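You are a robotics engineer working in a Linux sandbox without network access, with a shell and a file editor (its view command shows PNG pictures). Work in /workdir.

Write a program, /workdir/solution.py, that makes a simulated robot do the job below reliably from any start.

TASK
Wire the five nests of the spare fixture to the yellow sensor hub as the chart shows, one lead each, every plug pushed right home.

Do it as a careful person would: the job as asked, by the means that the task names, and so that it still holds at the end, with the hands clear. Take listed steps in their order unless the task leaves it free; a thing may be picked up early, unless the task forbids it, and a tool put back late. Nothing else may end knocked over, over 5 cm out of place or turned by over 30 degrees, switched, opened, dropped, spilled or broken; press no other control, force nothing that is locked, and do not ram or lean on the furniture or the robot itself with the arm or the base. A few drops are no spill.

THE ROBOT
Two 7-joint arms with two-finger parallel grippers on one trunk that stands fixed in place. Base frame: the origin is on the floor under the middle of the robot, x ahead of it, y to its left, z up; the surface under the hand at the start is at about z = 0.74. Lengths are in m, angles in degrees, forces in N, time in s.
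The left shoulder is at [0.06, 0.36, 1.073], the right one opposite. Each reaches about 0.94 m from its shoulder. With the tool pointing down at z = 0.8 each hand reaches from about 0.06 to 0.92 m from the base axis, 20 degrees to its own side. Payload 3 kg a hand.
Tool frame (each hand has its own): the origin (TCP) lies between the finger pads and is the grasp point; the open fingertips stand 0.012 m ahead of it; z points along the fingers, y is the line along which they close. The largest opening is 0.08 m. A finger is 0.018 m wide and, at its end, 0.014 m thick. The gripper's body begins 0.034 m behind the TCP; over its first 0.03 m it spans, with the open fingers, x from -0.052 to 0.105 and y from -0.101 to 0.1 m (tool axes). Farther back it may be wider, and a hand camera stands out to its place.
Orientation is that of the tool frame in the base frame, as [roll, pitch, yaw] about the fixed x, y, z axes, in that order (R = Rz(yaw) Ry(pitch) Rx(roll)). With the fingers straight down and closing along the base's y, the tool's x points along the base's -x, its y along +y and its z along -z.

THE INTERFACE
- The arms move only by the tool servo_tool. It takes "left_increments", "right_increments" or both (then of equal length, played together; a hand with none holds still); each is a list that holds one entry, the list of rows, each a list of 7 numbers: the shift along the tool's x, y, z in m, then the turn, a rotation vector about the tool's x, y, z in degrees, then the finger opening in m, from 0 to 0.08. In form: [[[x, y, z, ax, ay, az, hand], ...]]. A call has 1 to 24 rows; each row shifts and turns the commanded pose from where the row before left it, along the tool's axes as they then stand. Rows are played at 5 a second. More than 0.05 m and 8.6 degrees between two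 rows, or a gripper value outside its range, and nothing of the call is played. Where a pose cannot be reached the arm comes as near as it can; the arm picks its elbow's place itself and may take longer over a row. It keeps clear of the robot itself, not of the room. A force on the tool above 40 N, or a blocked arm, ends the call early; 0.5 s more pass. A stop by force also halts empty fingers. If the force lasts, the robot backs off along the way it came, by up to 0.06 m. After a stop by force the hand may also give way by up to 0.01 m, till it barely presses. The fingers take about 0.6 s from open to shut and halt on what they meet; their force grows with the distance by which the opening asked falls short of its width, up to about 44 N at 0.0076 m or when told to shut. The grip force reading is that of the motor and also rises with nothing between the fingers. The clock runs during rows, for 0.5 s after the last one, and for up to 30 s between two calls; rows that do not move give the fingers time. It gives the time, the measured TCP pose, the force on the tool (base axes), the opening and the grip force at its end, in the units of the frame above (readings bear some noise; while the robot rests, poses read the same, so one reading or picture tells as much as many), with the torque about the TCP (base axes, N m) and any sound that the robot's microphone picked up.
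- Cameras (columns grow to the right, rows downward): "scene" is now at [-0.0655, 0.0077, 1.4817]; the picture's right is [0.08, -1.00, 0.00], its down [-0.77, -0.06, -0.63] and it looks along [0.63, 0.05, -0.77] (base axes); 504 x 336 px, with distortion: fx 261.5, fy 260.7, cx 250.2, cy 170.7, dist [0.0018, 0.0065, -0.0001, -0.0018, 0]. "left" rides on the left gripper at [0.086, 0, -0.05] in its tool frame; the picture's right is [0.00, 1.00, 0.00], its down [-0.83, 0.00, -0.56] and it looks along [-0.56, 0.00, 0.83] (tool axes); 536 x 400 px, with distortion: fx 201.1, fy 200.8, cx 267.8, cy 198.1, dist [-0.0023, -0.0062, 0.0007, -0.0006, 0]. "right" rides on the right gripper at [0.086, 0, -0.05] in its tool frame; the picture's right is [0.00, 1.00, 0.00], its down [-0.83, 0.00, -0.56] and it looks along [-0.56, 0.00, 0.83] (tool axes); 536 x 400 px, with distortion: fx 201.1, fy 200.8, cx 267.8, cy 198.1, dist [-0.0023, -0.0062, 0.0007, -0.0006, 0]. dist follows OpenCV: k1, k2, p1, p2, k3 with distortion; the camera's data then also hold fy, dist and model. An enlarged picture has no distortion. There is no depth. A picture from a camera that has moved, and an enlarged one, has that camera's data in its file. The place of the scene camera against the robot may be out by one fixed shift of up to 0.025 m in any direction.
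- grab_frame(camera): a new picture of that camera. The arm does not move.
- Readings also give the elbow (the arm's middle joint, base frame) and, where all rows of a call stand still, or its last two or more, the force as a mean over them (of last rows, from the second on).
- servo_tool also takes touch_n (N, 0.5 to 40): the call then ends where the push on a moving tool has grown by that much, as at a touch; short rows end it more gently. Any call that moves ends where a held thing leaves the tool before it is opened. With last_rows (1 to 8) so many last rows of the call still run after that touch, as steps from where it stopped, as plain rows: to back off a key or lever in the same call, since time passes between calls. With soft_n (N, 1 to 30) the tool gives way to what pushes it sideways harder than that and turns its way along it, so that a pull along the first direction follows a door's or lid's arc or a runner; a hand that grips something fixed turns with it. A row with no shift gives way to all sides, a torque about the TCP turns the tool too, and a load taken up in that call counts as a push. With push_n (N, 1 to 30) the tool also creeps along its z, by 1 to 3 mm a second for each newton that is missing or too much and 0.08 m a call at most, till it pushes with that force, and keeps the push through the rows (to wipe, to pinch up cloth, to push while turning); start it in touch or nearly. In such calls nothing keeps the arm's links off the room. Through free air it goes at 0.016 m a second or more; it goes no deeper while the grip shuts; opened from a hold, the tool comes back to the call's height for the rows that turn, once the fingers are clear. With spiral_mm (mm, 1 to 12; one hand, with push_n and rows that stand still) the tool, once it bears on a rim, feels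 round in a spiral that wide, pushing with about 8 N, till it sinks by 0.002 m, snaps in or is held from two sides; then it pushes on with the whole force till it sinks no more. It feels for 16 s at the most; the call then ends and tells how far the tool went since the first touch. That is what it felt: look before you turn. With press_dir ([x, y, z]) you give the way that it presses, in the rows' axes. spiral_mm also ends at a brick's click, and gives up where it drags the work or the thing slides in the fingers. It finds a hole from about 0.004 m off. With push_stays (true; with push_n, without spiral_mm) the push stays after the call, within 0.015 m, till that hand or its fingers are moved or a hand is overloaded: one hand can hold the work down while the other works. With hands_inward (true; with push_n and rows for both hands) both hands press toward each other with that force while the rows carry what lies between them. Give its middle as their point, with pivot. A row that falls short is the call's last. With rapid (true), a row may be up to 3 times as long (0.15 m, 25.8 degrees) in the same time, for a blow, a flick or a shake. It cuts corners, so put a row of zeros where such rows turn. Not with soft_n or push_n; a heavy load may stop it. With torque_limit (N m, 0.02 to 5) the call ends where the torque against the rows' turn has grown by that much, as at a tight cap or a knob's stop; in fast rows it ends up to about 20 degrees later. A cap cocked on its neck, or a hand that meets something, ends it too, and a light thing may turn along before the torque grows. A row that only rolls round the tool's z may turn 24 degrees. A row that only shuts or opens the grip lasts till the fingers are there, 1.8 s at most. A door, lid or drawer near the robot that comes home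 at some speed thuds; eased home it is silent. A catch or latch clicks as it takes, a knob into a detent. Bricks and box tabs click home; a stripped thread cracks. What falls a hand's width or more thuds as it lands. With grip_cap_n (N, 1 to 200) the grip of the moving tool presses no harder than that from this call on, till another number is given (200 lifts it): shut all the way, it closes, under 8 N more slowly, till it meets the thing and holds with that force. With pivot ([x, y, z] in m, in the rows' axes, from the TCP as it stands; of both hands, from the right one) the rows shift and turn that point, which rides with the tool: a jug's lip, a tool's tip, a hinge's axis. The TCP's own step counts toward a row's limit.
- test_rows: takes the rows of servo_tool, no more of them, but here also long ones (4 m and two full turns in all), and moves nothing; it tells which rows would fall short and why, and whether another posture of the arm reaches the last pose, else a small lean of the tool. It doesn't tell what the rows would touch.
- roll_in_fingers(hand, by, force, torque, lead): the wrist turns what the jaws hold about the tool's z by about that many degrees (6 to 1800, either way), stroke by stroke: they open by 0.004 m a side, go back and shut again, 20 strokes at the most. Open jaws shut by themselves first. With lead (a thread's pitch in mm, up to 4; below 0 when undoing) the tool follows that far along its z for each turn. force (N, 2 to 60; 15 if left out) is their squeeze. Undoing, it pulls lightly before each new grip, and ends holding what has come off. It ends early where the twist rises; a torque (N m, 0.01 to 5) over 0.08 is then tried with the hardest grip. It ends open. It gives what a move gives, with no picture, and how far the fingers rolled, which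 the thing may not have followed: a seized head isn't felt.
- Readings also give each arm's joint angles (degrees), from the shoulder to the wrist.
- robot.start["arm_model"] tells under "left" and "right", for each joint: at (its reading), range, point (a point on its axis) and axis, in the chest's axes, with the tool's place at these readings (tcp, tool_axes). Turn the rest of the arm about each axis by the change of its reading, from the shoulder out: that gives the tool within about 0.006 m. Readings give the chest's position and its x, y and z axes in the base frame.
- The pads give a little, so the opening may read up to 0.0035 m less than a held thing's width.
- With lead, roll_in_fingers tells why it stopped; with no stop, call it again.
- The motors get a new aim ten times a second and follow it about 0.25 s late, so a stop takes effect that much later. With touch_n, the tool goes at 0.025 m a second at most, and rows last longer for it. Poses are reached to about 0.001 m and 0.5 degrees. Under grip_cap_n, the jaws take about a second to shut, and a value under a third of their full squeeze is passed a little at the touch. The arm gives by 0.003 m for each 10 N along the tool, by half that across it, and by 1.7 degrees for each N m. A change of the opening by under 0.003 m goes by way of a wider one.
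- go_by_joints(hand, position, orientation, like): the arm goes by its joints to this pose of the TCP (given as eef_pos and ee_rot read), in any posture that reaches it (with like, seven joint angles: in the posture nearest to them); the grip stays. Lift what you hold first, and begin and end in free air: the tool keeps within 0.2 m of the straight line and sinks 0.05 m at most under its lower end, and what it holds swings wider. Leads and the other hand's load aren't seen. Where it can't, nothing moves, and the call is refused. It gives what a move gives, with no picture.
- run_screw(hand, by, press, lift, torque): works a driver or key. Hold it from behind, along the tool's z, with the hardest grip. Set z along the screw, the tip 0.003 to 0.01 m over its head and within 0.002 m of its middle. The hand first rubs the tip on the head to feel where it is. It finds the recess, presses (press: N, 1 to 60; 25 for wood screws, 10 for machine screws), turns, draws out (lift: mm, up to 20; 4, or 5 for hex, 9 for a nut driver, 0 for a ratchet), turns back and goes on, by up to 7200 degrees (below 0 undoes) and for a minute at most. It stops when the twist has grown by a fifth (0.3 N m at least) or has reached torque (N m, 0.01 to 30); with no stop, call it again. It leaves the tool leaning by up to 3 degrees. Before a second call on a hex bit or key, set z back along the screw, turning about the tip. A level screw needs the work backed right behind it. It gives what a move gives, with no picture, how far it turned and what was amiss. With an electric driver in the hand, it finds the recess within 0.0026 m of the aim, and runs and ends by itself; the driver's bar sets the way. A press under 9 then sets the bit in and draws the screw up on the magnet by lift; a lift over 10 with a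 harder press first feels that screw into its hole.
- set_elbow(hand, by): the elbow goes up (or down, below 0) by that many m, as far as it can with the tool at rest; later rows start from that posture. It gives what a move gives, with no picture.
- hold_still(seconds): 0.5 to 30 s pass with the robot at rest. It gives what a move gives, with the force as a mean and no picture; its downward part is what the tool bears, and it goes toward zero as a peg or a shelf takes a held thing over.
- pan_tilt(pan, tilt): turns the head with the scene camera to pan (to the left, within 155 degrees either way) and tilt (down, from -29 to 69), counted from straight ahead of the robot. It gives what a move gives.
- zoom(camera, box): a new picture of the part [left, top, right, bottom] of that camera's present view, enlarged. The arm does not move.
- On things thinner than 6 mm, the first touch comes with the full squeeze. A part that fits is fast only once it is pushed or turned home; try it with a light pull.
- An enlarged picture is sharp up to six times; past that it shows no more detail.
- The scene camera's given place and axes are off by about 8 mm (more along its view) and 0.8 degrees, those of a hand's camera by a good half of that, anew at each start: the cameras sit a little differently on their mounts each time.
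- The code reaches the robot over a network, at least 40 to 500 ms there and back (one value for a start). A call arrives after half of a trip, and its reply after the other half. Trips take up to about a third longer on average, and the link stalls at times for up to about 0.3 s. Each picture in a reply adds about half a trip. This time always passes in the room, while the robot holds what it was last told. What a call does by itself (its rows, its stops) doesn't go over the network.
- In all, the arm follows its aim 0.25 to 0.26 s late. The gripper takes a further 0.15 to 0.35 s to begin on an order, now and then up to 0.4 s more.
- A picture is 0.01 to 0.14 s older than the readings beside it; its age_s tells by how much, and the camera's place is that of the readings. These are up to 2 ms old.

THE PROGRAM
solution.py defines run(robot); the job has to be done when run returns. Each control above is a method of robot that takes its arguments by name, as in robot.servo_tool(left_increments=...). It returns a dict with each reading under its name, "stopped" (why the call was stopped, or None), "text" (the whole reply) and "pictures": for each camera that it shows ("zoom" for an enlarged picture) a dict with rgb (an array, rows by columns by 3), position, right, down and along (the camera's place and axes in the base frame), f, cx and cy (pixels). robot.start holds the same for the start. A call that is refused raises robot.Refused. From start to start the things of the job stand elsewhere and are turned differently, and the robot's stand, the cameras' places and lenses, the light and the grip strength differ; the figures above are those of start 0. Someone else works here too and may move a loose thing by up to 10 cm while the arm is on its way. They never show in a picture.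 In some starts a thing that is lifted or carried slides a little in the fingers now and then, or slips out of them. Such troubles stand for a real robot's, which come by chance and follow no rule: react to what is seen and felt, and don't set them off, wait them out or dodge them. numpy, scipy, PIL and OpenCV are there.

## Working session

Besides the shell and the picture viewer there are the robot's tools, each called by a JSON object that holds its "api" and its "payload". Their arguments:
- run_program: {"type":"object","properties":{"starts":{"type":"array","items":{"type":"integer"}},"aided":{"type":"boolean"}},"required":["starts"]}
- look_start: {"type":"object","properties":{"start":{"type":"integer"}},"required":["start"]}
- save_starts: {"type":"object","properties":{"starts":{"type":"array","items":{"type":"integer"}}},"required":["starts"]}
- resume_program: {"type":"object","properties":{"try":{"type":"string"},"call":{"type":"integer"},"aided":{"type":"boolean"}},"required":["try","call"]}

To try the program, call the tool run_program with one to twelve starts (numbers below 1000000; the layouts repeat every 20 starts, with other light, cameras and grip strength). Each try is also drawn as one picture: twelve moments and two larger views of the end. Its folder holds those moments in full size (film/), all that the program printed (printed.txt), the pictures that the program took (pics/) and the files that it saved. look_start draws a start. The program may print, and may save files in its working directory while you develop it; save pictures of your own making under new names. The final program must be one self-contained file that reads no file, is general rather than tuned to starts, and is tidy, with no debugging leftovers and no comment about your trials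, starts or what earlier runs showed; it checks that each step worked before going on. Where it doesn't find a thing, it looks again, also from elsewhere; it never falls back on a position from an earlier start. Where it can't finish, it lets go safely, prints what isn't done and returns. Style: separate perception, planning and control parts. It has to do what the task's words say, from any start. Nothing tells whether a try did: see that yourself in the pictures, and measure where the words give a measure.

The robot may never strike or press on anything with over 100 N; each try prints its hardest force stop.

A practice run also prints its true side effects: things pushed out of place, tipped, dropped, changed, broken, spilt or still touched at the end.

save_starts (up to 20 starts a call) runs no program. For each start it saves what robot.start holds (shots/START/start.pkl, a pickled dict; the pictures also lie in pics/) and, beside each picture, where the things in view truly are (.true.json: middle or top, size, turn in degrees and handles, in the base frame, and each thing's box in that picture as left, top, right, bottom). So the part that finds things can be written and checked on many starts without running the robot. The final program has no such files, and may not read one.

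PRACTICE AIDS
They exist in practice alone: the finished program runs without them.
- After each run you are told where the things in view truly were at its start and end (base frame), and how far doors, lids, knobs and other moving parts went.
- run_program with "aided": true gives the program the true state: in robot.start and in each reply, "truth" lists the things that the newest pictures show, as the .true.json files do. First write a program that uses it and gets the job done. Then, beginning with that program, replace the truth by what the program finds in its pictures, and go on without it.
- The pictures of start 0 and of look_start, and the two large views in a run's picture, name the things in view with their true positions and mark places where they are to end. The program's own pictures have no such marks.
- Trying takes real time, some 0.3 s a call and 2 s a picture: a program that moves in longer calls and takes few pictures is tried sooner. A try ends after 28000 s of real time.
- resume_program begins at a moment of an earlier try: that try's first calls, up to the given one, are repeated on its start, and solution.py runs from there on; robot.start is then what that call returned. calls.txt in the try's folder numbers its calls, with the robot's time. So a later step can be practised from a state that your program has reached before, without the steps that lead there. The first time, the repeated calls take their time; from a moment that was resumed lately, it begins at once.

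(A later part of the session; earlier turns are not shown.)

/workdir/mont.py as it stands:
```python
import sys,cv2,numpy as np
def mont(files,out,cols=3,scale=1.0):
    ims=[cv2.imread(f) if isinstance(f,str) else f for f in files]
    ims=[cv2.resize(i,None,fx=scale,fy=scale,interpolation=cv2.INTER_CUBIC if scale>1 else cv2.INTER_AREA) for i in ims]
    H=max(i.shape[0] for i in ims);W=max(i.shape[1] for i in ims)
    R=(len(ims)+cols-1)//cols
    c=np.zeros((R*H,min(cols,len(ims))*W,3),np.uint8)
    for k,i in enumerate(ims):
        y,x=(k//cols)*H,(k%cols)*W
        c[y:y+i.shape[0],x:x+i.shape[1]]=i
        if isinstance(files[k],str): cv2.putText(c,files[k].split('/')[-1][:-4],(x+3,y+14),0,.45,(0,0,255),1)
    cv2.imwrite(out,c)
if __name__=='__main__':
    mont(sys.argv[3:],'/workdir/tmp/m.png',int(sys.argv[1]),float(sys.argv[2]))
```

```bash
cd /workdir; df -h . | tail -1; mkdir -p src; cat > src/0_head.py <<'E'
"""Wire the five nests of the spare fixture to the sensor hub, as the chart shows.

Each lead is lifted by one plug, so that the other one hangs straight down. The free hand takes
the hanging plug at a slant that suits the upright sockets; then the hands change places and the
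first hand does likewise. The plugs are measured in the fingers, pushed home and tried by a pull.
Lengths are in metres, angles in degrees, forces in newtons.
"""
from dataclasses import dataclass

import cv2
import numpy as np
from scipy.ndimage import maximum_filter
from scipy.optimize import least_squares, linear_sum_assignment
from scipy.spatial.transform import Rotation

HANDS = ("left", "right")
SIDE = {"left": 1, "right": -1}
OTHER = {"left": "right", "right": "left"}
UP = np.array([0.0, 0.0, 1.0])
FINGERS_DOWN = np.diag([-1.0, 1.0, -1.0])

TABLE_Z = 0.74
SOCKET_HEIGHT = 0.034
NEST_PITCH, HUB_PITCH = 0.093, 0.054
PLUG_LENGTH, PLUG_RADIUS, PIN_LENGTH = 0.056, 0.007, 0.012


def unit(vectors):
    vectors = np.asarray(vectors, float)
    return vectors / np.linalg.norm(vectors, axis=-1, keepdims=True)


def level(heading):
    """The horizontal direction at this heading."""
    angle = np.radians(heading)
    return np.stack([np.cos(angle), np.sin(angle), np.zeros_like(angle)], axis=-1)


def heading_of(vector):
    return np.degrees(np.arctan2(vector[1], vector[0]))


class Trouble(Exception):
    """A step did not work."""
E
cat > src/2_plan.py <<'E'


# ---------------------------------------------------------------------------------- planning

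@dataclass
class Pose:
    """A tool pose: from fingers down it is rolled, pitched forward and turned to a heading.

    The angles are not wrapped, so they also say which way round the wrist gets there.
    """
    at: np.ndarray
    heading: float = 0.0
    pitch: float = 0.0
    roll: float = 0.0

    def __post_init__(self):
        self.at = np.array(self.at, float)

    @property
    def angles(self):
        return np.array([self.heading, self.pitch, self.roll], float)

    @property
    def axes(self):
        turn = Rotation.from_euler("ZYZ", [self.heading, -self.pitch, self.roll], degrees=True)
        return turn.as_matrix() @ FINGERS_DOWN

    def shifted(self, by):
        return Pose(self.at + by, *self.angles)

    def towards(self, other, share):
        return Pose(self.at + share * (other.at - self.at),
                    *(self.angles + share * (other.angles - self.angles)))
E
cat > src/3_ctl.py <<'E'


# ----------------------------------------------------------------------------------- control

class Arms:
    """Smooth moves of one or both tools, and their readings."""

    MAX_ROWS, ROW_TIME, ROW_TURN = 24, 0.2, 8.2

    def __init__(self, robot):
        self.robot = robot
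        self.reading = robot.start
        self.opening = dict.fromkeys(HANDS, 0.08)
        self.pose = {hand: Pose(self.place(hand)) for hand in HANDS}
        self.aim = {hand: (self.place(hand), self.axes(hand)) for hand in HANDS}

    def place(self, hand):
        return np.array(self.reading[hand + "_eef_pos"], float)

    def axes(self, hand):
        return Rotation.from_euler("xyz", self.reading[hand + "_ee_rot"], degrees=True).as_matrix()

    def force(self, hand):
        return np.array(self.reading[hand + "_wrist_force"], float)

    def gap(self, hand):
        return self.reading[hand + "_finger_gap"]

    def heard(self, sound):
        return any(line.startswith("heard") and sound in line
                   for line in self.reading["text"].splitlines())

    def rest(self, seconds=0.5):
        """Wait, then take the measured poses as those that the next rows start from."""
        self.reading = self.robot.hold_still(seconds=seconds)
        for hand in HANDS:
            self.aim[hand] = self.place(hand), self.axes(hand)
            self.pose[hand] = Pose(self.place(hand), *self.pose[hand].angles)

    def play(self, rows, **options):
        increments = {hand + "_increments": [np.asarray(rows[hand], float).tolist()] for hand in rows}
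        self.reading = self.robot.servo_tool(**increments, **options)
        return self.reading["stopped"]

    def move(self, goals, speed=0.24, opening=None, **options):
        """Take the hands to their goals, easing in and out. Tells whether they got there."""
        self.opening.update(opening or {})
        starts = {hand: Pose(self.aim[hand][0], *self.pose[hand].angles) for hand in goals}
        drifts = {hand: Rotation.from_matrix(starts[hand].axes.T @ self.aim[hand][1]).as_rotvec()
                  for hand in goals}

        def between(hand, share):
            pose = starts[hand].towards(goals[hand], share)
            return pose.at, pose.axes @ Rotation.from_rotvec(drifts[hand] * (1 - share)).as_matrix()

        def rows_for(hand, shares):
            path = [between(hand, share) for share in shares]
            return np.array([[*(b - a) @ axes, *Rotation.from_matrix(axes.T @ ahead).as_rotvec(degrees=True),
                              self.opening[hand]] for (a, axes), (b, ahead) in zip(path, path[1:])])

        needed = 2
        for hand in goals:
            rows = rows_for(hand, np.linspace(0, 1, 13))
            needed = max(needed, 12 * np.linalg.norm(rows[:, :3], axis=1).max() / (speed * self.ROW_TIME),
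                         12 * np.linalg.norm(rows[:, 3:6], axis=1).max() / self.ROW_TURN)
        needed *= np.pi / 2
        calls = int(np.ceil(needed / self.MAX_ROWS))
        ease = (1 - np.cos(np.linspace(0, np.pi, int(np.ceil(needed / calls)) + 1))) / 2
        for call in range(calls):
            shares = (call + ease) / calls
            if self.play({hand: rows_for(hand, shares) for hand in goals}, **options):
                self.rest()
                for hand in goals:
                    misses = [Rotation.from_matrix(between(hand, share)[1].T @ self.axes(hand)).magnitude()
                              for share in shares]
                    reached = starts[hand].towards(goals[hand], shares[np.argmin(misses)])
                    self.pose[hand] = Pose(self.place(hand), *reached.angles)
                return False
        for hand, goal in goals.items():
            self.pose[hand], self.aim[hand] = goal, (goal.at, goal.axes)
        return True

    def grip(self, hand, opening):
        self.opening[hand] = opening
        self.play({hand: [[0, 0, 0, 0, 0, 0, opening]] * 3})

    def press(self, hand, newtons, **options):
        """Push straight down, with the tool otherwise standing still."""
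        down = (-UP @ self.aim[hand][1]).tolist()
        self.play({hand: [[0, 0, 0, 0, 0, 0, self.opening[hand]]] * 8},
                  push_n=newtons, press_dir=down, **options)
        snapped = self.heard("snap")
        self.rest()
        return snapped
E
cat > src/dev.py <<'E'


# ---- development wrapper (not part of the solution)
import sys as _sys, pickle as _pickle, traceback as _tb, os as _os
def log(*a):
    with open('log.txt','a') as f: print(*a,file=f)
def mm(x): return np.round(np.array(x,float)*1000,1).tolist()
class Spy:
    def __init__(s,r): s._r=r; s.start=r.start; s.Refused=r.Refused; s.n=0; s.truth=None; s.state=None; _os.makedirs('p',exist_ok=True)
    def __getattr__(s,name):
        def call(**kw):
            f=_sys._getframe(1); tags=[]
            while f and f.f_code.co_name not in('run',): 
                if f.f_code.co_name[0]!='<': tags.append(f.f_code.co_name)
                f=f.f_back
            tag='/'.join(t for t in tags[::-1] if t not in('play','move','go','real_run','do_all'))
            try: r=getattr(s._r,name)(**kw)
            except Exception as e: log('REFUSED',name,tag,e); raise
            s.n+=1
            if r.get('pictures'):
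                p=list(r['pictures'].values())[0]; s.truth=r.get('truth')
                fn=f"p/{s.n:04d}_{tag.replace('/','-')[-40:]}_{kw.get('camera')}"
                cv2.imwrite(fn+'.png',p['rgb'][:,:,::-1])
                _pickle.dump(dict(cam={k:v for k,v in p.items() if k!='rgb'},truth=s.truth,state=s.state),open(fn+'.pkl','wb'))
                return r
            s.state={k:v for k,v in r.items() if k not in('pictures','text','truth')}
            hs=[h for h in HANDS if h+'_increments' in kw]
            opt={k:v for k,v in kw.items() if 'increments' not in k and k!='press_dir'}
            if 'time_s' in r and name!='hold_still':
                log(f"#{s.n} t{r['time_s']} {tag} {name if name!='servo_tool' else ''}{opt or ''}",*[f"{h[0].upper()}{len(kw[h+'_increments'][0])} {[int(round(v*1000)) for v in r[h+'_eef_pos']]} F{[round(v) for v in r[h+'_wrist_force']]} g{r[h+'_finger_gap']*1000:.1f} J{[int(v) for v in r[h+'_joint angles']]}" for h in hs])
            for l in r['text'].split('\n'):
                if not l.startswith(('time_s','left_','right_','chest','head pan','left joints','right joints')): log('   TEXT',l)
            return r
        return call
def true_plugs(spy): return [t for t in spy.truth or [] if t['name']=='sensor plug']
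E
cat > src/x1.py <<'E'

def run(robot):
    spy=Spy(robot); A=Arms(spy)
    nests=[np.array([.5189,y,.7742]) for y in(.1965,.1032,.010,-.0831,-.1761)]
    hubs=dict(zip('ABCDE',[np.array([.4339,y,.7742]) for y in(.1282,.0741,.02,-.0341,-.0881)]))
    def plugs(cam,box=None):
        spy.grab_frame(camera=cam) if box is None else spy.zoom(camera=cam,box=box)
        return true_plugs(spy)
    def park(h): return Pose([.45,SIDE[h]*.5,1.1])
    def hanging(h,near):
        out=[]
        for k in range(2):
            t=min(plugs(h),key=lambda t:np.linalg.norm(t['centre']-near)); out.append(t['centre']); log('HANG',t['centre'],t['tilt'])
        return np.mean(out,0)
    def catch(h,near,heading):
        P=Pose(near,heading,32); back=-level(heading); side=P.axes[:,1]*SIDE[h]
        A.move({h:P.shifted(back*.11)},opening={h:.08}); A.rest(4)
        c=hanging(h,near)
        P=Pose(c+[0,0,.010]-P.axes[:,2]*.003,heading,32)
        A.move({h:P.shifted(back*.06+side*.024)},speed=.1); A.rest(3)
        c=hanging(h,near); plugs(h,[168,170,368,320])
        P=Pose(c+[0,0,.010]-P.axes[:,2]*.003,heading,32)
        A.move({h:P.shifted(side*.024)},speed=.05)
        A.move({h:P},speed=.025,opening={h:.032}); plugs(h)
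        A.grip(h,0); plugs(h,[178,215,358,350])
    def inhand(h):
        A.rest(); t=min(plugs(h,[168,210,368,360]),key=lambda t:np.linalg.norm(t['centre']-A.place(h)))
        c=(t['centre']-A.place(h))@A.axes(h); log('INHAND',h,mm(c),t['tilt'],A.pose[h].angles); return c,t['tilt']
    A.move({h:park(h) for h in HANDS})
    for n,x,a,at in[(3,'E','right',(.626,-.396)),(2,'A','left',(.656,.313)),(4,'B','left',(.604,.398)),(1,'D','right',(.727,-.17))]:
        b=OTHER[a]; s=SIDE[a]
        log('==== lead',n,x)
        A.move({a:Pose([.5,s*.36,1.1])})
        t=min(plugs(a),key=lambda t:np.linalg.norm(np.array(t['centre'][:2])-at))
        yaw=t['yaw']+90; d=level(yaw)
        P=Pose(np.array(t['centre'])-d*.008,yaw,0,-180*s); P.at[2]=.7523
        A.move({a:Pose(P.at*[1,1,0]+[0,0,1.05],*P.angles)},opening={a:.03})
        A.move({a:P.shifted([0,0,.08])}); A.rest(); plugs(a)
        A.move({a:P.shifted([0,0,.012])},speed=.1)
        A.move({a:P.shifted([0,0,-.004])},speed=.02,touch_n=3)
        A.move({a:A.pose[a].shifted([0,0,.0007])}); A.grip(a,0)
        A.move({a:P.shifted([0,0,.3])},speed=.15); plugs('scene')
        st=np.array([.52,.01+s*.35,0])
        H=Pose(st+[0,0,1.18],0,45,-180*s).shifted([.04,0,0])
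        A.move({a:H},speed=.15); A.rest(1)
        A.move({a:H.shifted([0,0,.17])},speed=.08); plugs('scene')
        far=heading_of(st-[.06,-s*.36,0])
        A.move({b:Pose([.42,-s*.05,1.12],far,32)})
        catch(b,st+[0,0,.92],far)
        plugs('scene')
        # swap
        A.move({a:Pose(st+[0,s*.13,1.16],-50*s,40,-90*s),b:Pose(st+[-.02,-s*.13,1.12],far,45,90*s)}); plugs('scene')
        hold=Pose(st+level(far)*.05+[0,0,1.35],far,75,180*s)
        A.move({a:Pose(st+[-.03,s*.04,.98],-40*s,32,0),b:hold}); plugs('scene')
        A.grip(a,.03); A.rest(2); plugs('scene'); A.grip(a,.08)
        catch(a,st+[0,0,.92],-40*s)
        plugs('scene')
        mid=(nests[n-1]+hubs[x])/2
        target={'left':nests[n-1],'right':hubs[x]} if nests[n-1][1]>hubs[x][1] else {'right':nests[n-1],'left':hubs[x]}
        isnest={h:target[h] is nests[n-1] for h in HANDS}
        def upright(h,at,th): return Pose(at,0,-th,-180*SIDE[h]) if isnest[h] else Pose(at,0,th,0)
        A.move({a:Pose(st+[0,s*.1,1.14],-20*s,20,0),b:Pose(st+[0,-s*.17,1.14],far/2,20,180*s)}); plugs('scene')
        A.move({h:upright(h,[target[h][0],mid[1]+SIDE[h]*.13,1.06],0) for h in HANDS}); plugs('scene')
        G={h:inhand(h) for h in HANDS}
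        first=[h for h in HANDS if isnest[h]][0]
        for h in(first,OTHER[first]):
            c,th=G[h]; tip=c+.028*np.array([np.sin(np.radians(th)),0,np.cos(np.radians(th))])
            P=upright(h,[0,0,0],th); P.at=target[h]-P.axes@tip
            goals={h:P.shifted([0,0,.04])}
            if h==first: goals[OTHER[h]]=upright(OTHER[h],target[OTHER[h]]*[1,0,0]+[-.02,target[h][1]-SIDE[h]*.22,.98],20)
            A.move(goals,speed=.15); A.rest(); plugs('scene',[120,70,380,240]); plugs(h)
            A.move({h:P.shifted([0,0,.003])},speed=.04,touch_n=5); A.rest()
            ok=A.press(h,20,spiral_mm=4); log('PRESS',ok,mm(A.place(h)-P.at)); plugs(h,[148,180,388,360])
            A.grip(h,.028); P=A.pose[h]
            out=P.axes@[1,0,0]; out=unit(out*[1,1,0])
            A.move({h:P.shifted(-P.axes[:,2]*.03+out*.015)},speed=.05,touch_n=5)
            A.move({h:A.pose[h].shifted(out*.02+[0,SIDE[h]*.0,.2])},speed=.1)
            A.move({h:park(h)}); plugs('scene',[120,70,380,240])
        log('SEATED',[(t['centre'],t['tilt']) for t in plugs('scene',[170,110,330,230]) if t['centre'][2]>.77])
E
cat src/0_head.py src/2_plan.py src/3_ctl.py src/dev.py src/x1.py > solution.py; python -c "import solution"
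```

```text
/dev/vda        252G  1.7G   80G   3% /
```

{"api": "run_program", "payload": {"starts": [0], "aided": true}}

```text
start 0: the program ran to its end; ended at 682 s after 394 calls; force stops 5, the hardest at 55 N; side effects: none; picture: runs/014_start0/film.png
truly, at the start (base frame, m): sensor lead middle [0.559, 0.531, 0.743]; sensor plug middle [0.706, 0.467, 0.747], turned -119.0 degrees; sensor plug middle [0.636, 0.464, 0.747], turned -119.0 degrees; sensor lead middle [0.446, 0.417, 0.743]; sensor plug middle [0.604, 0.398, 0.747], turned -102.0 degrees; sensor plug middle [0.538, 0.376, 0.747], turned -102.0 degrees; sensor lead middle [0.497, 0.335, 0.743]; sensor plug middle [0.656, 0.313, 0.747], turned -103.0 degrees; sensor plug middle [0.589, 0.292, 0.747], turned -103.0 degrees; sensor lead middle [0.613, -0.274, 0.743]; sensor plug middle [0.727, -0.17, 0.747], turned -52.0 degrees; sensor plug middle [0.702, -0.235, 0.747], turned -52.0 degrees; sensor lead middle [0.488, -0.316, 0.743]; sensor plug middle [0.626, -0.396, 0.747], turned -126.0 degrees; sensor plug middle [0.556, -0.391, 0.747], turned -126.0 degrees
truly, at the end (base frame, m): sensor lead middle [0.559, 0.531, 0.743]; sensor plug middle [0.706, 0.467, 0.747], turned -119.0 degrees; sensor plug middle [0.636, 0.464, 0.747], turned -119.0 degrees; sensor lead middle [0.529, 0.405, 0.743]; sensor plug middle [0.641, 0.302, 0.748], turned -134.0 degrees; sensor plug middle [0.617, 0.349, 0.748], turned -119.0 degrees; sensor lead middle [0.332, 0.257, 0.744]; sensor plug middle [0.478, 0.221, 0.772], turned -109.0 degrees; sensor plug middle [0.434, 0.249, 0.748], turned -90.0 degrees; sensor lead middle [0.47, 0.181, 0.847]; sensor plug middle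 [0.491, 0.103, 0.768], turned -41.0 degrees; sensor plug middle [0.518, 0.196, 0.79], turned -30.0 degrees; sensor lead middle [0.489, 0.023, 0.854]; sensor plug middle [0.433, -0.088, 0.79], turned -80.0 degrees; sensor plug middle [0.519, 0.01, 0.79], turned -34.0 degrees
```

```bash
cd /workdir; sed -n '1,/==== lead 2/p' runs/014_start0/log.txt | cut -c1-210
```

```text
#1 t3.0   L12 [450, 501, 1100] F[0, 0, -1] g80.2 J[-6, -25, -11, 139, -5, 65, -15] R12 [450, -499, 1098] F[0, -1, 0] g80.3 J[0, -25, -17, 139, -8, 65, -12]
==== lead 3 E
#2 t4.6   R5 [502, -361, 1098] F[0, 0, -1] g80.3 J[6, -19, -6, 135, -2, 64, 1]
#4 t8.1   R14 [560, -376, 1075] F[0, -1, 0] g29.9 J[13, -8, -15, 127, -2, 60, -71]
#5 t11.5   R14 [620, -392, 1050] F[0, 0, 1] g29.9 J[13, 3, -17, 117, 1, 59, -147]
#6 t13.7   R8 [619, -392, 830] F[0, 0, 0] g29.9 J[11, 25, -14, 124, 12, 31, -155]
#9 t16.7   R6 [621, -392, 765] F[0, 0, 1] g29.9 J[10, 34, -12, 122, 16, 24, -158]
#10 t18.9  {'touch_n': 3} R7 [622, -391, 752] F[0, 0, -1] g29.9 J[10, 36, -11, 121, 16, 23, -158]
   TEXT stopped in row 7 (right hand): the force on the tool changed by as much as was asked; the commanded pose now lies on the row's line, as far along as the tool got
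#12 t21.4   R4 [622, -391, 752] F[1, 0, 0] g29.9 J[10, 36, -11, 121, 16, 23, -158]
#13 t22.9 grip  R3 [622, -391, 753] F[0, 0, 0] g13.2 J[9, 36, -11, 121, 17, 23, -159]
#14 t26.7   R16 [619, -391, 1053] F[1, 0, -1] g13.2 J[12, 3, -16, 117, 1, 59, -148]
#16 t29.9   R12 [560, -340, 1180] F[0, 1, -1] g13.2 J[17, -29, -17, 148, -28, 16, -155]
#18 t35.5   R17 [561, -340, 1350] F[0, 0, 0] g13.2 J[25, -33, -17, 126, -21, 42, -163]
#20 t39.2   L15 [421, 50, 1121] F[0, 0, 0] g80.2 J[36, -27, 3, 149, 21, 28, -32]
#21 t42.2 catch  L12 [463, -249, 920] F[1, 1, 0] g80.2 J[54, 32, 1, 108, -3, 7, 2]
HANG [0.519, -0.345, 0.894] 2
HANG [0.519, -0.345, 0.894] 2
#25 t48.7 catch  L5 [502, -279, 906] F[0, 0, 0] g80.2 J[52, 41, 3, 95, -3, 11, 0]
HANG [0.519, -0.344, 0.894] 2
HANG [0.519, -0.344, 0.894] 2
#30 t55.4 catch  L10 [537, -331, 906] F[0, 0, 0] g80.2 J[52, 52, 3, 75, -3, 20, 0]
#31 t58.5 catch  L8 [518, -343, 905] F[0, 0, 0] g32.4 J[55, 51, 2, 75, -3, 20, 2]
#33 t60.3 catch/grip  L3 [518, -343, 905] F[1, 0, 0] g13.9 J[55, 51, 2, 75, -3, 20, 2]
#36 t64.9   L18 [500, -210, 1120] F[0, -1, 0] g13.8 J[16, 16, 36, 112, -17, 10, -82] R18 [520, -469, 1160] F[0, 0, -1] g13.2 J[33, -37, -49, 137, 10, 49, -160]
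#38 t69.4   L19 [547, -383, 1350] F[-1, 0, -1] g13.8 J[38, 51, 39, 41, -50, 20, -159] R19 [490, -381, 980] F[0, -1, 0] g13.3 J[23, -20, -28, 159, 39, 19, -81]
#40 t71.1 grip  R3 [490, -381, 980] F[0, -1, 0] g29.6 J[23, -20, -28, 159, 39, 19, -81]
#43 t75.7 grip  R3 [490, -381, 980] F[0, 0, 0] g80.0 J[23, -20, -28, 159, 39, 19, -81]
#44 t77.1 catch  R4 [435, -408, 922] F[0, 0, 0] g80.0 J[30, -22, -41, 167, 50, 13, -99]
HANG [0.517, -0.328, 0.953] 5
HANG [0.513, -0.326, 0.953] 5
#48 t83.8 catch  R6 [482, -388, 965] F[0, 0, 0] g80.0 J[26, -19, -32, 161, 43, 17, -85]
HANG [0.54, -0.306, 0.953] 1
HANG [0.53, -0.317, 0.953] 2
#53 t91.2 catch  R14 [551, -331, 965] F[0, 0, 0] g80.0 J[36, -6, -32, 148, 55, 18, -87]
#54 t94.5 catch  R8 [536, -312, 966] F[0, 0, -1] g32.6 J[52, -11, -45, 152, 47, 12, -79]
#56 t96.2 catch/grip  R3 [536, -312, 966] F[0, 0, 1] g13.8 J[52, -11, -45, 152, 47, 12, -79]
#59 t99.5   L12 [520, -169, 1140] F[0, 0, 1] g13.8 J[14, 19, 42, 93, -25, 55, -143] R12 [520, -442, 1140] F[1, 1, 0] g13.8 J[8, -27, -19, 139, 1, 48, -31]
#61 t102.3   L10 [521, 93, 1062] F[1, 1, 0] g13.8 J[-4, -2, 33, 122, 1, 60, -150] R10 [434, -170, 1060] F[0, 0, 0] g13.8 J[14, -22, 12, 143, 5, 58, 22]
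INHAND left [2.9, -0.1, 13.5] 24 [   0.    0. -180.]
INHAND right [3.0, -0.3, 10.1] 30 [0. 0. 0.]
#67 t108.0   L12 [518, 9, 856] F[0, 0, 0] g13.8 J[5, 36, 32, 104, -5, 63, -141] R12 [414, -210, 978] F[-1, 0, 0] g13.8 J[9, -28, 17, 167, -1, 21, 27]
#71 t111.8  {'touch_n': 5} L8 [523, 11, 817] F[0, 0, -1] g13.8 J[6, 41, 30, 103, -7, 60, -141]
#73 t118.0 press {'push_n': 20, 'spiral_mm': 4} L8 [521, 10, 803] F[1, -1, 1] g13.8 J[6, 43, 30, 102, -7, 60, -141]
   TEXT the left tool went since the first touch: [-0.0022, -0.0007, -0.0119]
   TEXT heard: snap
   TEXT stopped in row 8 (left hand): it sank and bears again, or is held from two sides; the commanded pose is now the measured one
PRESS True [-1.1, 0.3, -12.4]
#76 t120.8 grip  L3 [521, 10, 803] F[-1, 0, 1] g27.7 J[6, 43, 30, 102, -7, 60, -141]
#77 t123.2  {'touch_n': 5} L7 [549, 10, 830] F[0, 2, 0] g27.7 J[6, 43, 30, 97, -8, 65, -142]
#78 t127.0   L16 [568, 11, 1030] F[-1, 0, 0] g27.7 J[3, 31, 34, 84, -3, 88, -142]
#79 t131.2   L18 [509, 255, 1065] F[0, 0, 1] g27.7 J[-9, -8, 20, 126, 5, 73, -81]
#80 t135.4   L18 [450, 499, 1101] F[0, 0, 0] g27.7 J[-30, -25, 9, 139, 4, 65, -23]
#82 t138.2   R10 [432, -89, 853] F[0, 0, -1] g13.8 J[-72, -27, 110, 155, -30, -9, 77]
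#86 t142.0  {'touch_n': 5} R8 [430, -87, 815] F[0, 0, 0] g13.8 J[-79, -35, 119, 153, -28, -15, 79]
#88 t148.0 press {'push_n': 20, 'spiral_mm': 4} R8 [430, -88, 801] F[-1, 0, 1] g13.8 J[-80, -39, 121, 153, -26, -18, 80]
   TEXT the right tool went since the first touch: [-0.0002, -0.0001, -0.006]
   TEXT heard: snap
   TEXT stopped in row 8 (right hand): it sank and bears again, or is held from two sides; the commanded pose is now the measured one
PRESS True [-1.1, 0.0, -11.9]
#91 t150.8 grip  R3 [430, -88, 801] F[0, 0, 0] g28.0 J[-80, -39, 121, 153, -26, -18, 80]
#92 t153.2  {'touch_n': 5} R7 [401, -87, 827] F[0, 0, 1] g28.0 J[-69, -32, 113, 158, -25, -14, 79]
#93 t157.1   R16 [382, -88, 1027] F[0, 1, 0] g28.0 J[11, -32, 34, 161, -8, 24, 52]
#94 t160.5   R14 [449, -501, 1100] F[0, 0, -1] g28.0 J[4, -26, -21, 139, -10, 65, -11]
SEATED [([0.433, -0.088, 0.79], 0), ([0.518, 0.01, 0.79], 0)]
==== lead 2 A
```

View /workdir/runs/014_start0/film.png

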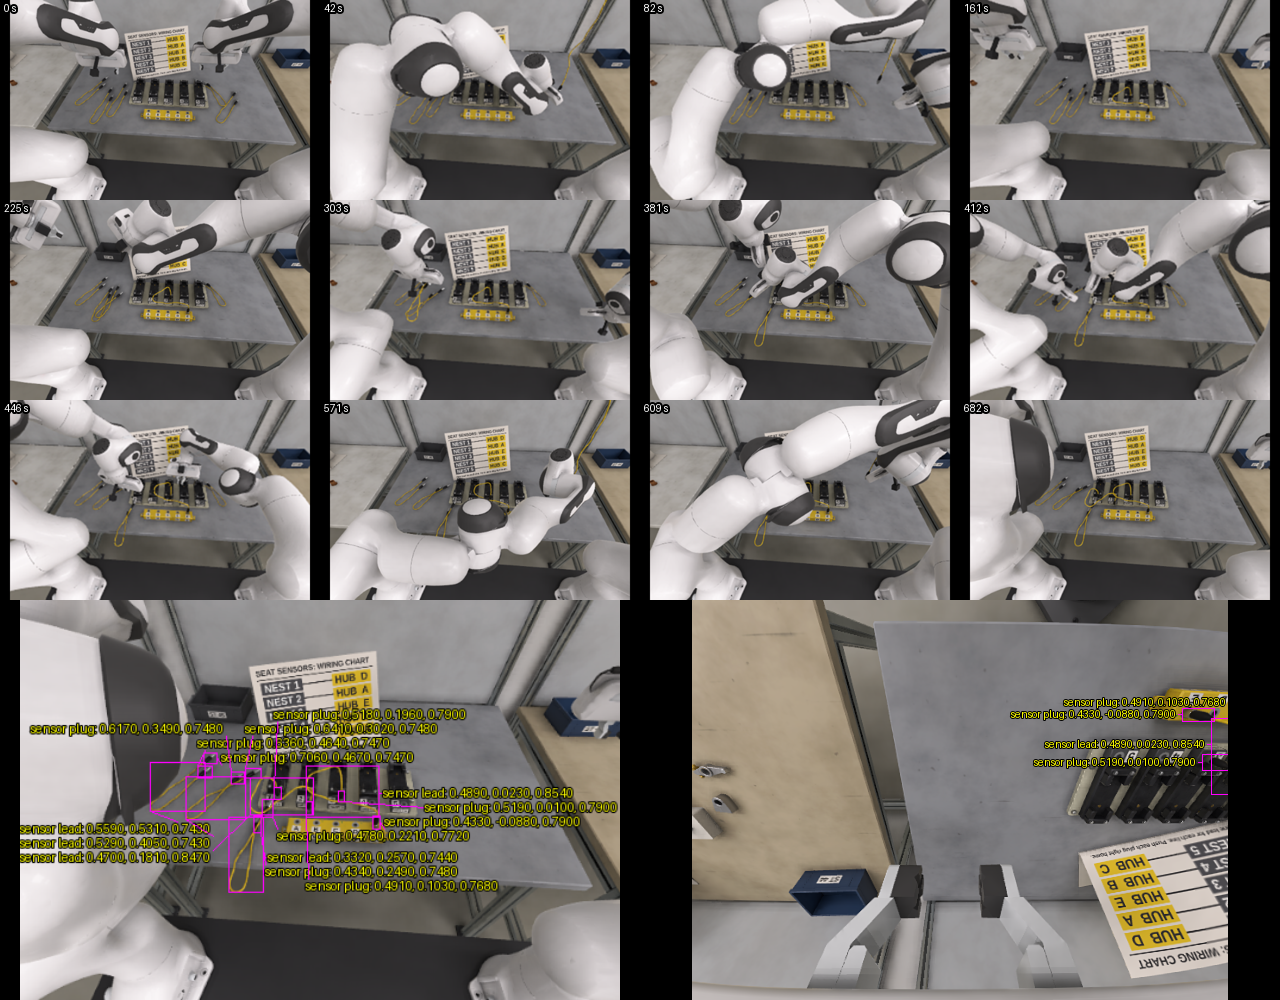

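```bash
cd /workdir; sed -n '/==== lead 2/,/==== lead 4/p' runs/014_start0/log.txt | cut -c1-230 | sed -n '8,48p'; echo ...; sed -n '/==== lead 4/,$p' runs/014_start0/log.txt | grep -B1 TEXT | grep -v "^--" | cut -c1-260 | awk '!s[$0]++' | head -50
```

```text
   TEXT stopped in row 4 (left hand): the force on the tool changed by as much as was asked; the commanded pose now lies on the row's line, as far along as the tool got
#107 t180.6   L4 [648, 314, 763] F[0, 0, 0] g29.7 J[-8, 37, 12, 116, -16, 27, -177]
#108 t182.4 grip  L3 [649, 314, 766] F[2, 0, 6] g0.0 J[-9, 37, 12, 115, -16, 28, -177]
#109 t186.2   L16 [649, 314, 1052] F[0, -1, 0] g0.0 J[-16, 9, 21, 110, -3, 61, -186]
#111 t188.7   L9 [562, 358, 1182] F[0, 0, 0] g0.0 J[-12, -29, 14, 148, 18, 16, -193]
#113 t194.3   L17 [558, 358, 1348] F[1, 0, 1] g0.0 J[-16, -33, 12, 127, 13, 40, -189]
#115 t198.1   R15 [420, -50, 1121] F[1, 1, 0] g28.0 J[45, -27, -6, 149, 13, 28, -27]
#116 t201.3 catch  R13 [459, 268, 920] F[-1, 0, 0] g79.8 J[62, 34, -4, 104, 10, 9, -7]
HANG [0.538, 0.376, 0.747] 90
HANG [0.538, 0.376, 0.747] 90
#120 t209.8 catch  R15 [527, 311, 762] F[-2, -1, 5] g79.8 J[56, 65, -1, 74, 8, 8, -9]
HANG [0.538, 0.376, 0.747] 90
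HANG [0.538, 0.376, 0.747] 90
#125 t216.4 catch  R10 [556, 362, 763] F[-4, -2, 9] g80.1 J[56, 84, -1, 37, 7, 26, -6]
#126 t219.0 catch  R8 [538, 374, 759] F[2, 0, 5] g32.2 J[58, 84, -3, 37, 6, 26, -3]
#128 t220.7 catch/grip  R3 [538, 375, 759] F[1, 0, 5] g0.0 J[58, 84, -3, 37, 6, 25, -3]
#131 t225.2   L18 [520, 490, 1159] F[0, 0, 0] g0.0 J[-12, -20, -14, 133, 39, 61, -183] R18 [503, 226, 1117] F[0, 1, 0] g0.0 J[24, 17, 29, 109, -12, 10, -86]
#133 t229.7   L19 [493, 400, 981] F[0, 0, 0] g0.0 J[-15, -16, 8, 156, 58, 30, -97] R19 [549, 396, 1341] F[0, -1, -1] g0.0 J[47, 58, 35, 25, -39, 26, -167]
   TEXT right hand out of reach, approached as far as the arm can: row 18 (row 18: the arm is stretched; short by 0.005 m and 2.0 degrees)
#135 t231.4 grip  L3 [493, 400, 981] F[0, -1, 1] g29.8 J[-15, -16, 8, 156, 58, 30, -97]
#138 t236.2 grip  L3 [493, 400, 981] F[0, 0, 0] g79.5 J[-15, -16, 8, 156, 58, 30, -97]
#139 t237.5 catch  L4 [433, 432, 920] F[0, 0, 0] g79.5 J[-15, -14, 2, 163, 68, 27, -114]
HANG [0.566, 0.332, 0.748] 90
HANG [0.566, 0.332, 0.748] 90
#143 t246.3 catch  L16 [535, 389, 760] F[0, 0, 0] g79.5 J[-7, 27, 4, 135, 107, 20, -148]
HANG [0.566, 0.332, 0.748] 90
HANG [0.566, 0.332, 0.748] 90
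#148 t253.0 catch  L10 [580, 352, 760] F[0, 1, -1] g79.5 J[-4, 31, 6, 128, 106, 17, -142]
#149 t255.6 catch  L8 [564, 334, 761] F[0, 0, 1] g31.7 J[-2, 29, 7, 130, 111, 16, -146]
#151 t257.5 catch/grip  L3 [564, 334, 762] F[-1, 0, 4] g13.5 J[-2, 29, 7, 130, 111, 16, -145]
#154 t261.3   L14 [538, 409, 983] F[0, -1, -1] g13.4 J[-75, 24, 73, 118, 163, -32, -204] R14 [533, 268, 1218] F[0, -1, 0] g0.0 J[27, 25, 33, 81, -35, 40, -145]
   TEXT left hand out of reach, approached as far as the arm can: row 8 (row 8: joint 5, 6 at its end (1 is at the shoulder); short by 0.01 m and 1.0 degrees)
#156 t262.9   L8 [491, 324, 949] F[0, 0, 0] g13.4 J[-57, 15, 68, 127, 159, -31, -175] R8 [561, 184, 1163] F[-1, 1, 0] g0.0 J[19, 19, 33, 92, -25, 42, -141]
   TEXT left hand out of reach, approached as far as the arm can: row 4 (row 4: the arm would meet the other arm; short by 0.021 m and 2.0 degrees)
INHAND left [11.7, -0.2, 10.9] 76 [0. 0. 0.]
INHAND right [-114.9, -91.0, 234.3] 55 [  0.   0. 180.]
#162 t268.6   L21 [450, 324, 965] F[0, 0, 0] g13.4 J[-91, 11, 105, 136, 154, -30, -157] R21 [671, 93, 1018] F[0, 0, 0] g0.0 J[25, 64, 28, 26, -10, 98, -150]
   TEXT right hand out of reach, approached as far as the arm can: row 11 (row 11: the arm is stretched; short by 0.01 m and 2.0 degrees)
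#166 t271.6  {'touch_n': 5} R22 [671, 89, 1012] F[0, 0, 1] g0.0 J[26, 62, 18, 30, -1, 97, -152]
   TEXT right hand out of reach, approached as far as the arm can: row 5 (row 5: the arm is stretched; short by 0.004 m and 1.0 degrees)
#167 t272.8  {'touch_n': 5} R22 [671, 87, 1010] F[0, 0, 0] g0.0 J[25, 60, 18, 34, -1, 95, -153]
...
#194 t335.7   L5 [550, 228, 1084] F[0, 0, 0] g27.7 J[-118, 0, 141, 115, 159, -32, -149]
   TEXT left hand out of reach, approached as far as the arm can: row 2 (row 2: joint 6 at its end (1 is at the shoulder); short by 0.025 m and 1.0 degrees)
#196 t338.6   L20 [574, 230, 1082] F[1, 0, 0] g29.6 J[-140, -4, 160, 110, 163, -32, -208]
   TEXT left hand out of reach, approached as far as the arm can: row 11 (row 11: joint 3, 5, 6, 7 at its end (1 is at the shoulder); short by 0.003 m and 5.0 degrees)
#197 t340.4   L20 [573, 229, 1079] F[0, 0, 0] g29.6 J[-139, -4, 160, 112, 159, -32, -209]
   TEXT left hand out of reach, approached as far as the arm can: row 4 (row 4: joint 3, 6, 7 at its end (1 is at the shoulder); short by 0.003 m and 3.0 degrees)
#198 t341.8   L8 [625, 225, 1007] F[1, 1, 0] g29.6 J[-145, -16, 163, 106, 161, -24, -209]
   TEXT left hand out of reach, approached as far as the arm can: row 4 (row 4: joint 3, 7 at its end (1 is at the shoulder); short by 0.022 m and 1.0 degrees)
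#201 t344.1   L14 [621, 227, 1003] F[0, 0, 0] g29.6 J[-144, -16, 163, 108, 160, -23, -209]
   TEXT left hand out of reach, approached as far as the arm can: row 2 (row 2: joint 3, 7 at its end (1 is at the shoulder); short by 0.003 m and 2.0 degrees)
#202 t345.2   L14 [616, 225, 995] F[0, 0, 0] g29.6 J[-142, -15, 162, 110, 157, -21, -209]
   TEXT left hand out of reach, approached as far as the arm can: row 3 (row 3: joint 3, 7 at its end (1 is at the shoulder); short by 0.007 m and 5.0 degrees)
#206 t352.7   L16 [542, 226, 1091] F[-1, 0, 0] g0.1 J[-132, 2, 159, 118, 149, -33, -201]
   TEXT left hand out of reach, approached as far as the arm can: row 8 (row 8: joint 6 at its end (1 is at the shoulder); short by 0.017 m and 0.0 degrees)
#208 t353.6   L10 [542, 226, 1091] F[-1, 0, -1] g0.1 J[-132, 2, 159, 118, 149, -33, -201]
   TEXT left hand out of reach, approached as far as the arm can: row 1 (row 1: joint 3, 6 at its end (1 is at the shoulder); short by 0.004 m and 1.0 degrees)
#210 t356.2   L15 [542, 228, 1092] F[-1, 0, 0] g0.1 J[-132, 2, 158, 118, 150, -32, -203]
   TEXT left hand out of reach, approached as far as the arm can: row 2 (row 2: joint 3, 6 at its end (1 is at the shoulder); short by 0.005 m and 2.0 degrees)
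#211 t357.6   L15 [534, 242, 1098] F[0, 0, 1] g0.1 J[-131, 5, 157, 121, 146, -32, -207]
   TEXT left hand out of reach, approached as far as the arm can: row 4 (row 4: joint 3, 6, 7 at its end (1 is at the shoulder); short by 0.007 m and 2.0 degrees)
#214 t365.0 catch  R13 [454, 234, 942] F[-2, -1, -1] g79.5 J[37, 29, 17, 111, -31, 8, 22]
   TEXT right hand out of reach, approached as far as the arm can: row 11 (row 11: the arm would meet the other arm; short by 0.018 m and 0.0 degrees)
#218 t370.9 catch  R18 [455, 234, 942] F[-1, -2, -1] g79.5 J[37, 29, 17, 111, -31, 8, 22]
   TEXT right hand out of reach, approached as far as the arm can: row 2 (row 2: the arm would meet the other arm; short by 0.005 m and 0.0 degrees)
#223 t376.1 catch  R21 [456, 234, 941] F[-2, -2, -1] g79.5 J[37, 29, 17, 111, -31, 8, 22]
   TEXT right hand out of reach, approached as far as the arm can: row 3 (row 3: the arm would meet the other arm; short by 0.004 m and 0.0 degrees)
#224 t377.3 catch  R21 [457, 234, 940] F[-1, -3, 0] g79.5 J[37, 30, 17, 111, -31, 8, 22]
   TEXT right hand out of reach, approached as far as the arm can: row 3 (row 3: the arm would meet the other arm; short by 0.003 m and 0.0 degrees)
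#225 t379.1 catch  R8 [455, 235, 940] F[0, -3, 0] g31.8 J[36, 30, 17, 111, -31, 8, 21]
#230 t382.6   L18 [533, 259, 1100] F[2, 1, -1] g0.1 J[-110, 11, 136, 124, 141, -32, -209] R18 [448, 217, 982] F[0, 0, 0] g0.0 J[30, 23, 24, 115, -31, 10, 10]
   TEXT left hand out of reach, approached as far as the arm can: row 4 (row 4: joint 6, 7 at its end (1 is at the shoulder); short by 0.013 m and 3.0 degrees)
#232 t384.7   L19 [538, 253, 1079] F[1, -1, 0] g3.3 J[-95, 9, 119, 122, 147, -31, -203] R19 [484, 193, 982] F[3, -2, 0] g0.0 J[31, 23, 17, 115, -42, 4, 4]
   TEXT stops so far: 1, the hardest at 54 N
   TEXT stopped in row 6 (left hand): the force on the tool passed its limit at 54 N (the readings are from after the stop) (hand on the other arm); the commanded pose is now the measured one
#235 t387.5 grip  L3 [540, 256, 1080] F[0, 0, 0] g30.1 J[-96, 9, 120, 122, 146, -31, -201]
#238 t392.0 grip  L3 [540, 256, 1080] F[0, 0, 0] g79.8 J[-96, 9, 120, 122, 146, -31, -201]
#239 t394.4 catch  L9 [436, 431, 920] F[0, 0, -1] g79.8 J[-104, 47, 95, 143, 130, -28, -194]
#243 t402.9 catch  L15 [527, 438, 760] F[-1, 0, 2] g79.8 J[-67, 51, 57, 127, 110, -13, -180]
#248 t409.4 catch  L10 [576, 397, 761] F[-1, 0, 0] g79.8 J[-57, 53, 56, 120, 109, -14, -174]
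#249 t412.2 catch  L8 [562, 379, 762] F[0, 1, 0] g32.1 J[-49, 44, 48, 124, 114, -5, -171]
#251 t414.0 catch/grip  L3 [562, 379, 762] F[0, 0, -1] g0.0 J[-49, 44, 48, 124, 114, -5, -171]
#254 t417.5   L13 [540, 420, 950] F[0, 0, 0] g0.0 J[-76, 34, 77, 120, 144, -32, -191] R13 [501, 192, 1061] F[1, 0, 1] g0.0 J[19, 19, 34, 107, -40, 30, -64]
#255 t418.7   L13 [538, 423, 970] F[0, 0, -1] g0.0 J[-74, 26, 70, 117, 163, -32, -207] R13 [503, 192, 1072] F[0, 0, 0] g0.0 J[17, 19, 37, 106, -39, 32, -73]
   TEXT left hand out of reach, approached as far as the arm can: row 3 (row 3: joint 5, 6, 7 at its end (1 is at the shoulder); short by 0.005 m and 0.0 degrees)
#257 t421.1   L12 [462, 236, 915] F[0, 1, 0] g0.0 J[-38, 18, 64, 130, 147, -29, -148] R12 [370, 106, 962] F[1, 1, -1] g0.0 J[10, 6, 43, 141, -22, 6, -63]
   TEXT stops so far: 2, the hardest at 54 N
   TEXT stopped in row 8 (right hand): the force on the tool passed its limit at 40 N (the readings are from after the stop) (hand on the other arm); the commanded pose is now the measured one
INHAND left [15.8, -4.5, 143.7] 104 [-17.07106781  17.07106781   0.        ]
#264 t425.9   L13 [461, 235, 916] F[-1, -1, 0] g0.0 J[-38, 18, 64, 130, 146, -30, -147] R13 [377, 102, 962] F[1, 0, 1] g0.0 J[5, 7, 48, 141, -14, 8, -71]
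   TEXT stops so far: 3, the hardest at 54 N
```

```bash
cd /workdir; ls runs/014_start0/p/*.png | head -30 | xargs -n1 basename | tr '\n' ' '; ls runs/014_start0/p/*.png | tail -2; P=runs/014_start0/p; python mont.py 4 0.9 $P/00{35,37,39,42,57,58,62}*.png $P/00{69,70,84,85,96}*.png 2>&1 | tail -1
```

```text
0003_plugs_right.png 0008_plugs_right.png 0015_plugs_scene.png 0019_plugs_scene.png 0023_catch-hanging-plugs_left.png 0024_catch-hanging-plugs_left.png 0027_catch-hanging-plugs_left.png 0028_catch-hanging-plugs_left.png 0029_catch-plugs_left.png 0032_catch-plugs_left.png 0034_catch-plugs_left.png 0035_plugs_scene.png 0037_plugs_scene.png 0039_plugs_scene.png 0042_plugs_scene.png 0046_catch-hanging-plugs_right.png 0047_catch-hanging-plugs_right.png 0050_catch-hanging-plugs_right.png 0051_catch-hanging-plugs_right.png 0052_catch-plugs_right.png 0055_catch-plugs_right.png 0057_catch-plugs_right.png 0058_plugs_scene.png 0060_plugs_scene.png 0062_plugs_scene.png 0064_inhand-plugs_left.png 0066_inhand-plugs_right.png 0069_plugs_scene.png 0070_plugs_left.png 0075_plugs_left.png runs/014_start0/p/0393_plugs_scene.png
runs/014_start0/p/0394_plugs_scene.png
```

```bash
cd /workdir; P=runs/014_start0/p; python mont.py 4 0.9 $P/00{37,39,42,62,27,29,50,52,70,85,96}*.png $P/0394*.png 2>&1 | tail -1
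```

```text
(no output)
```

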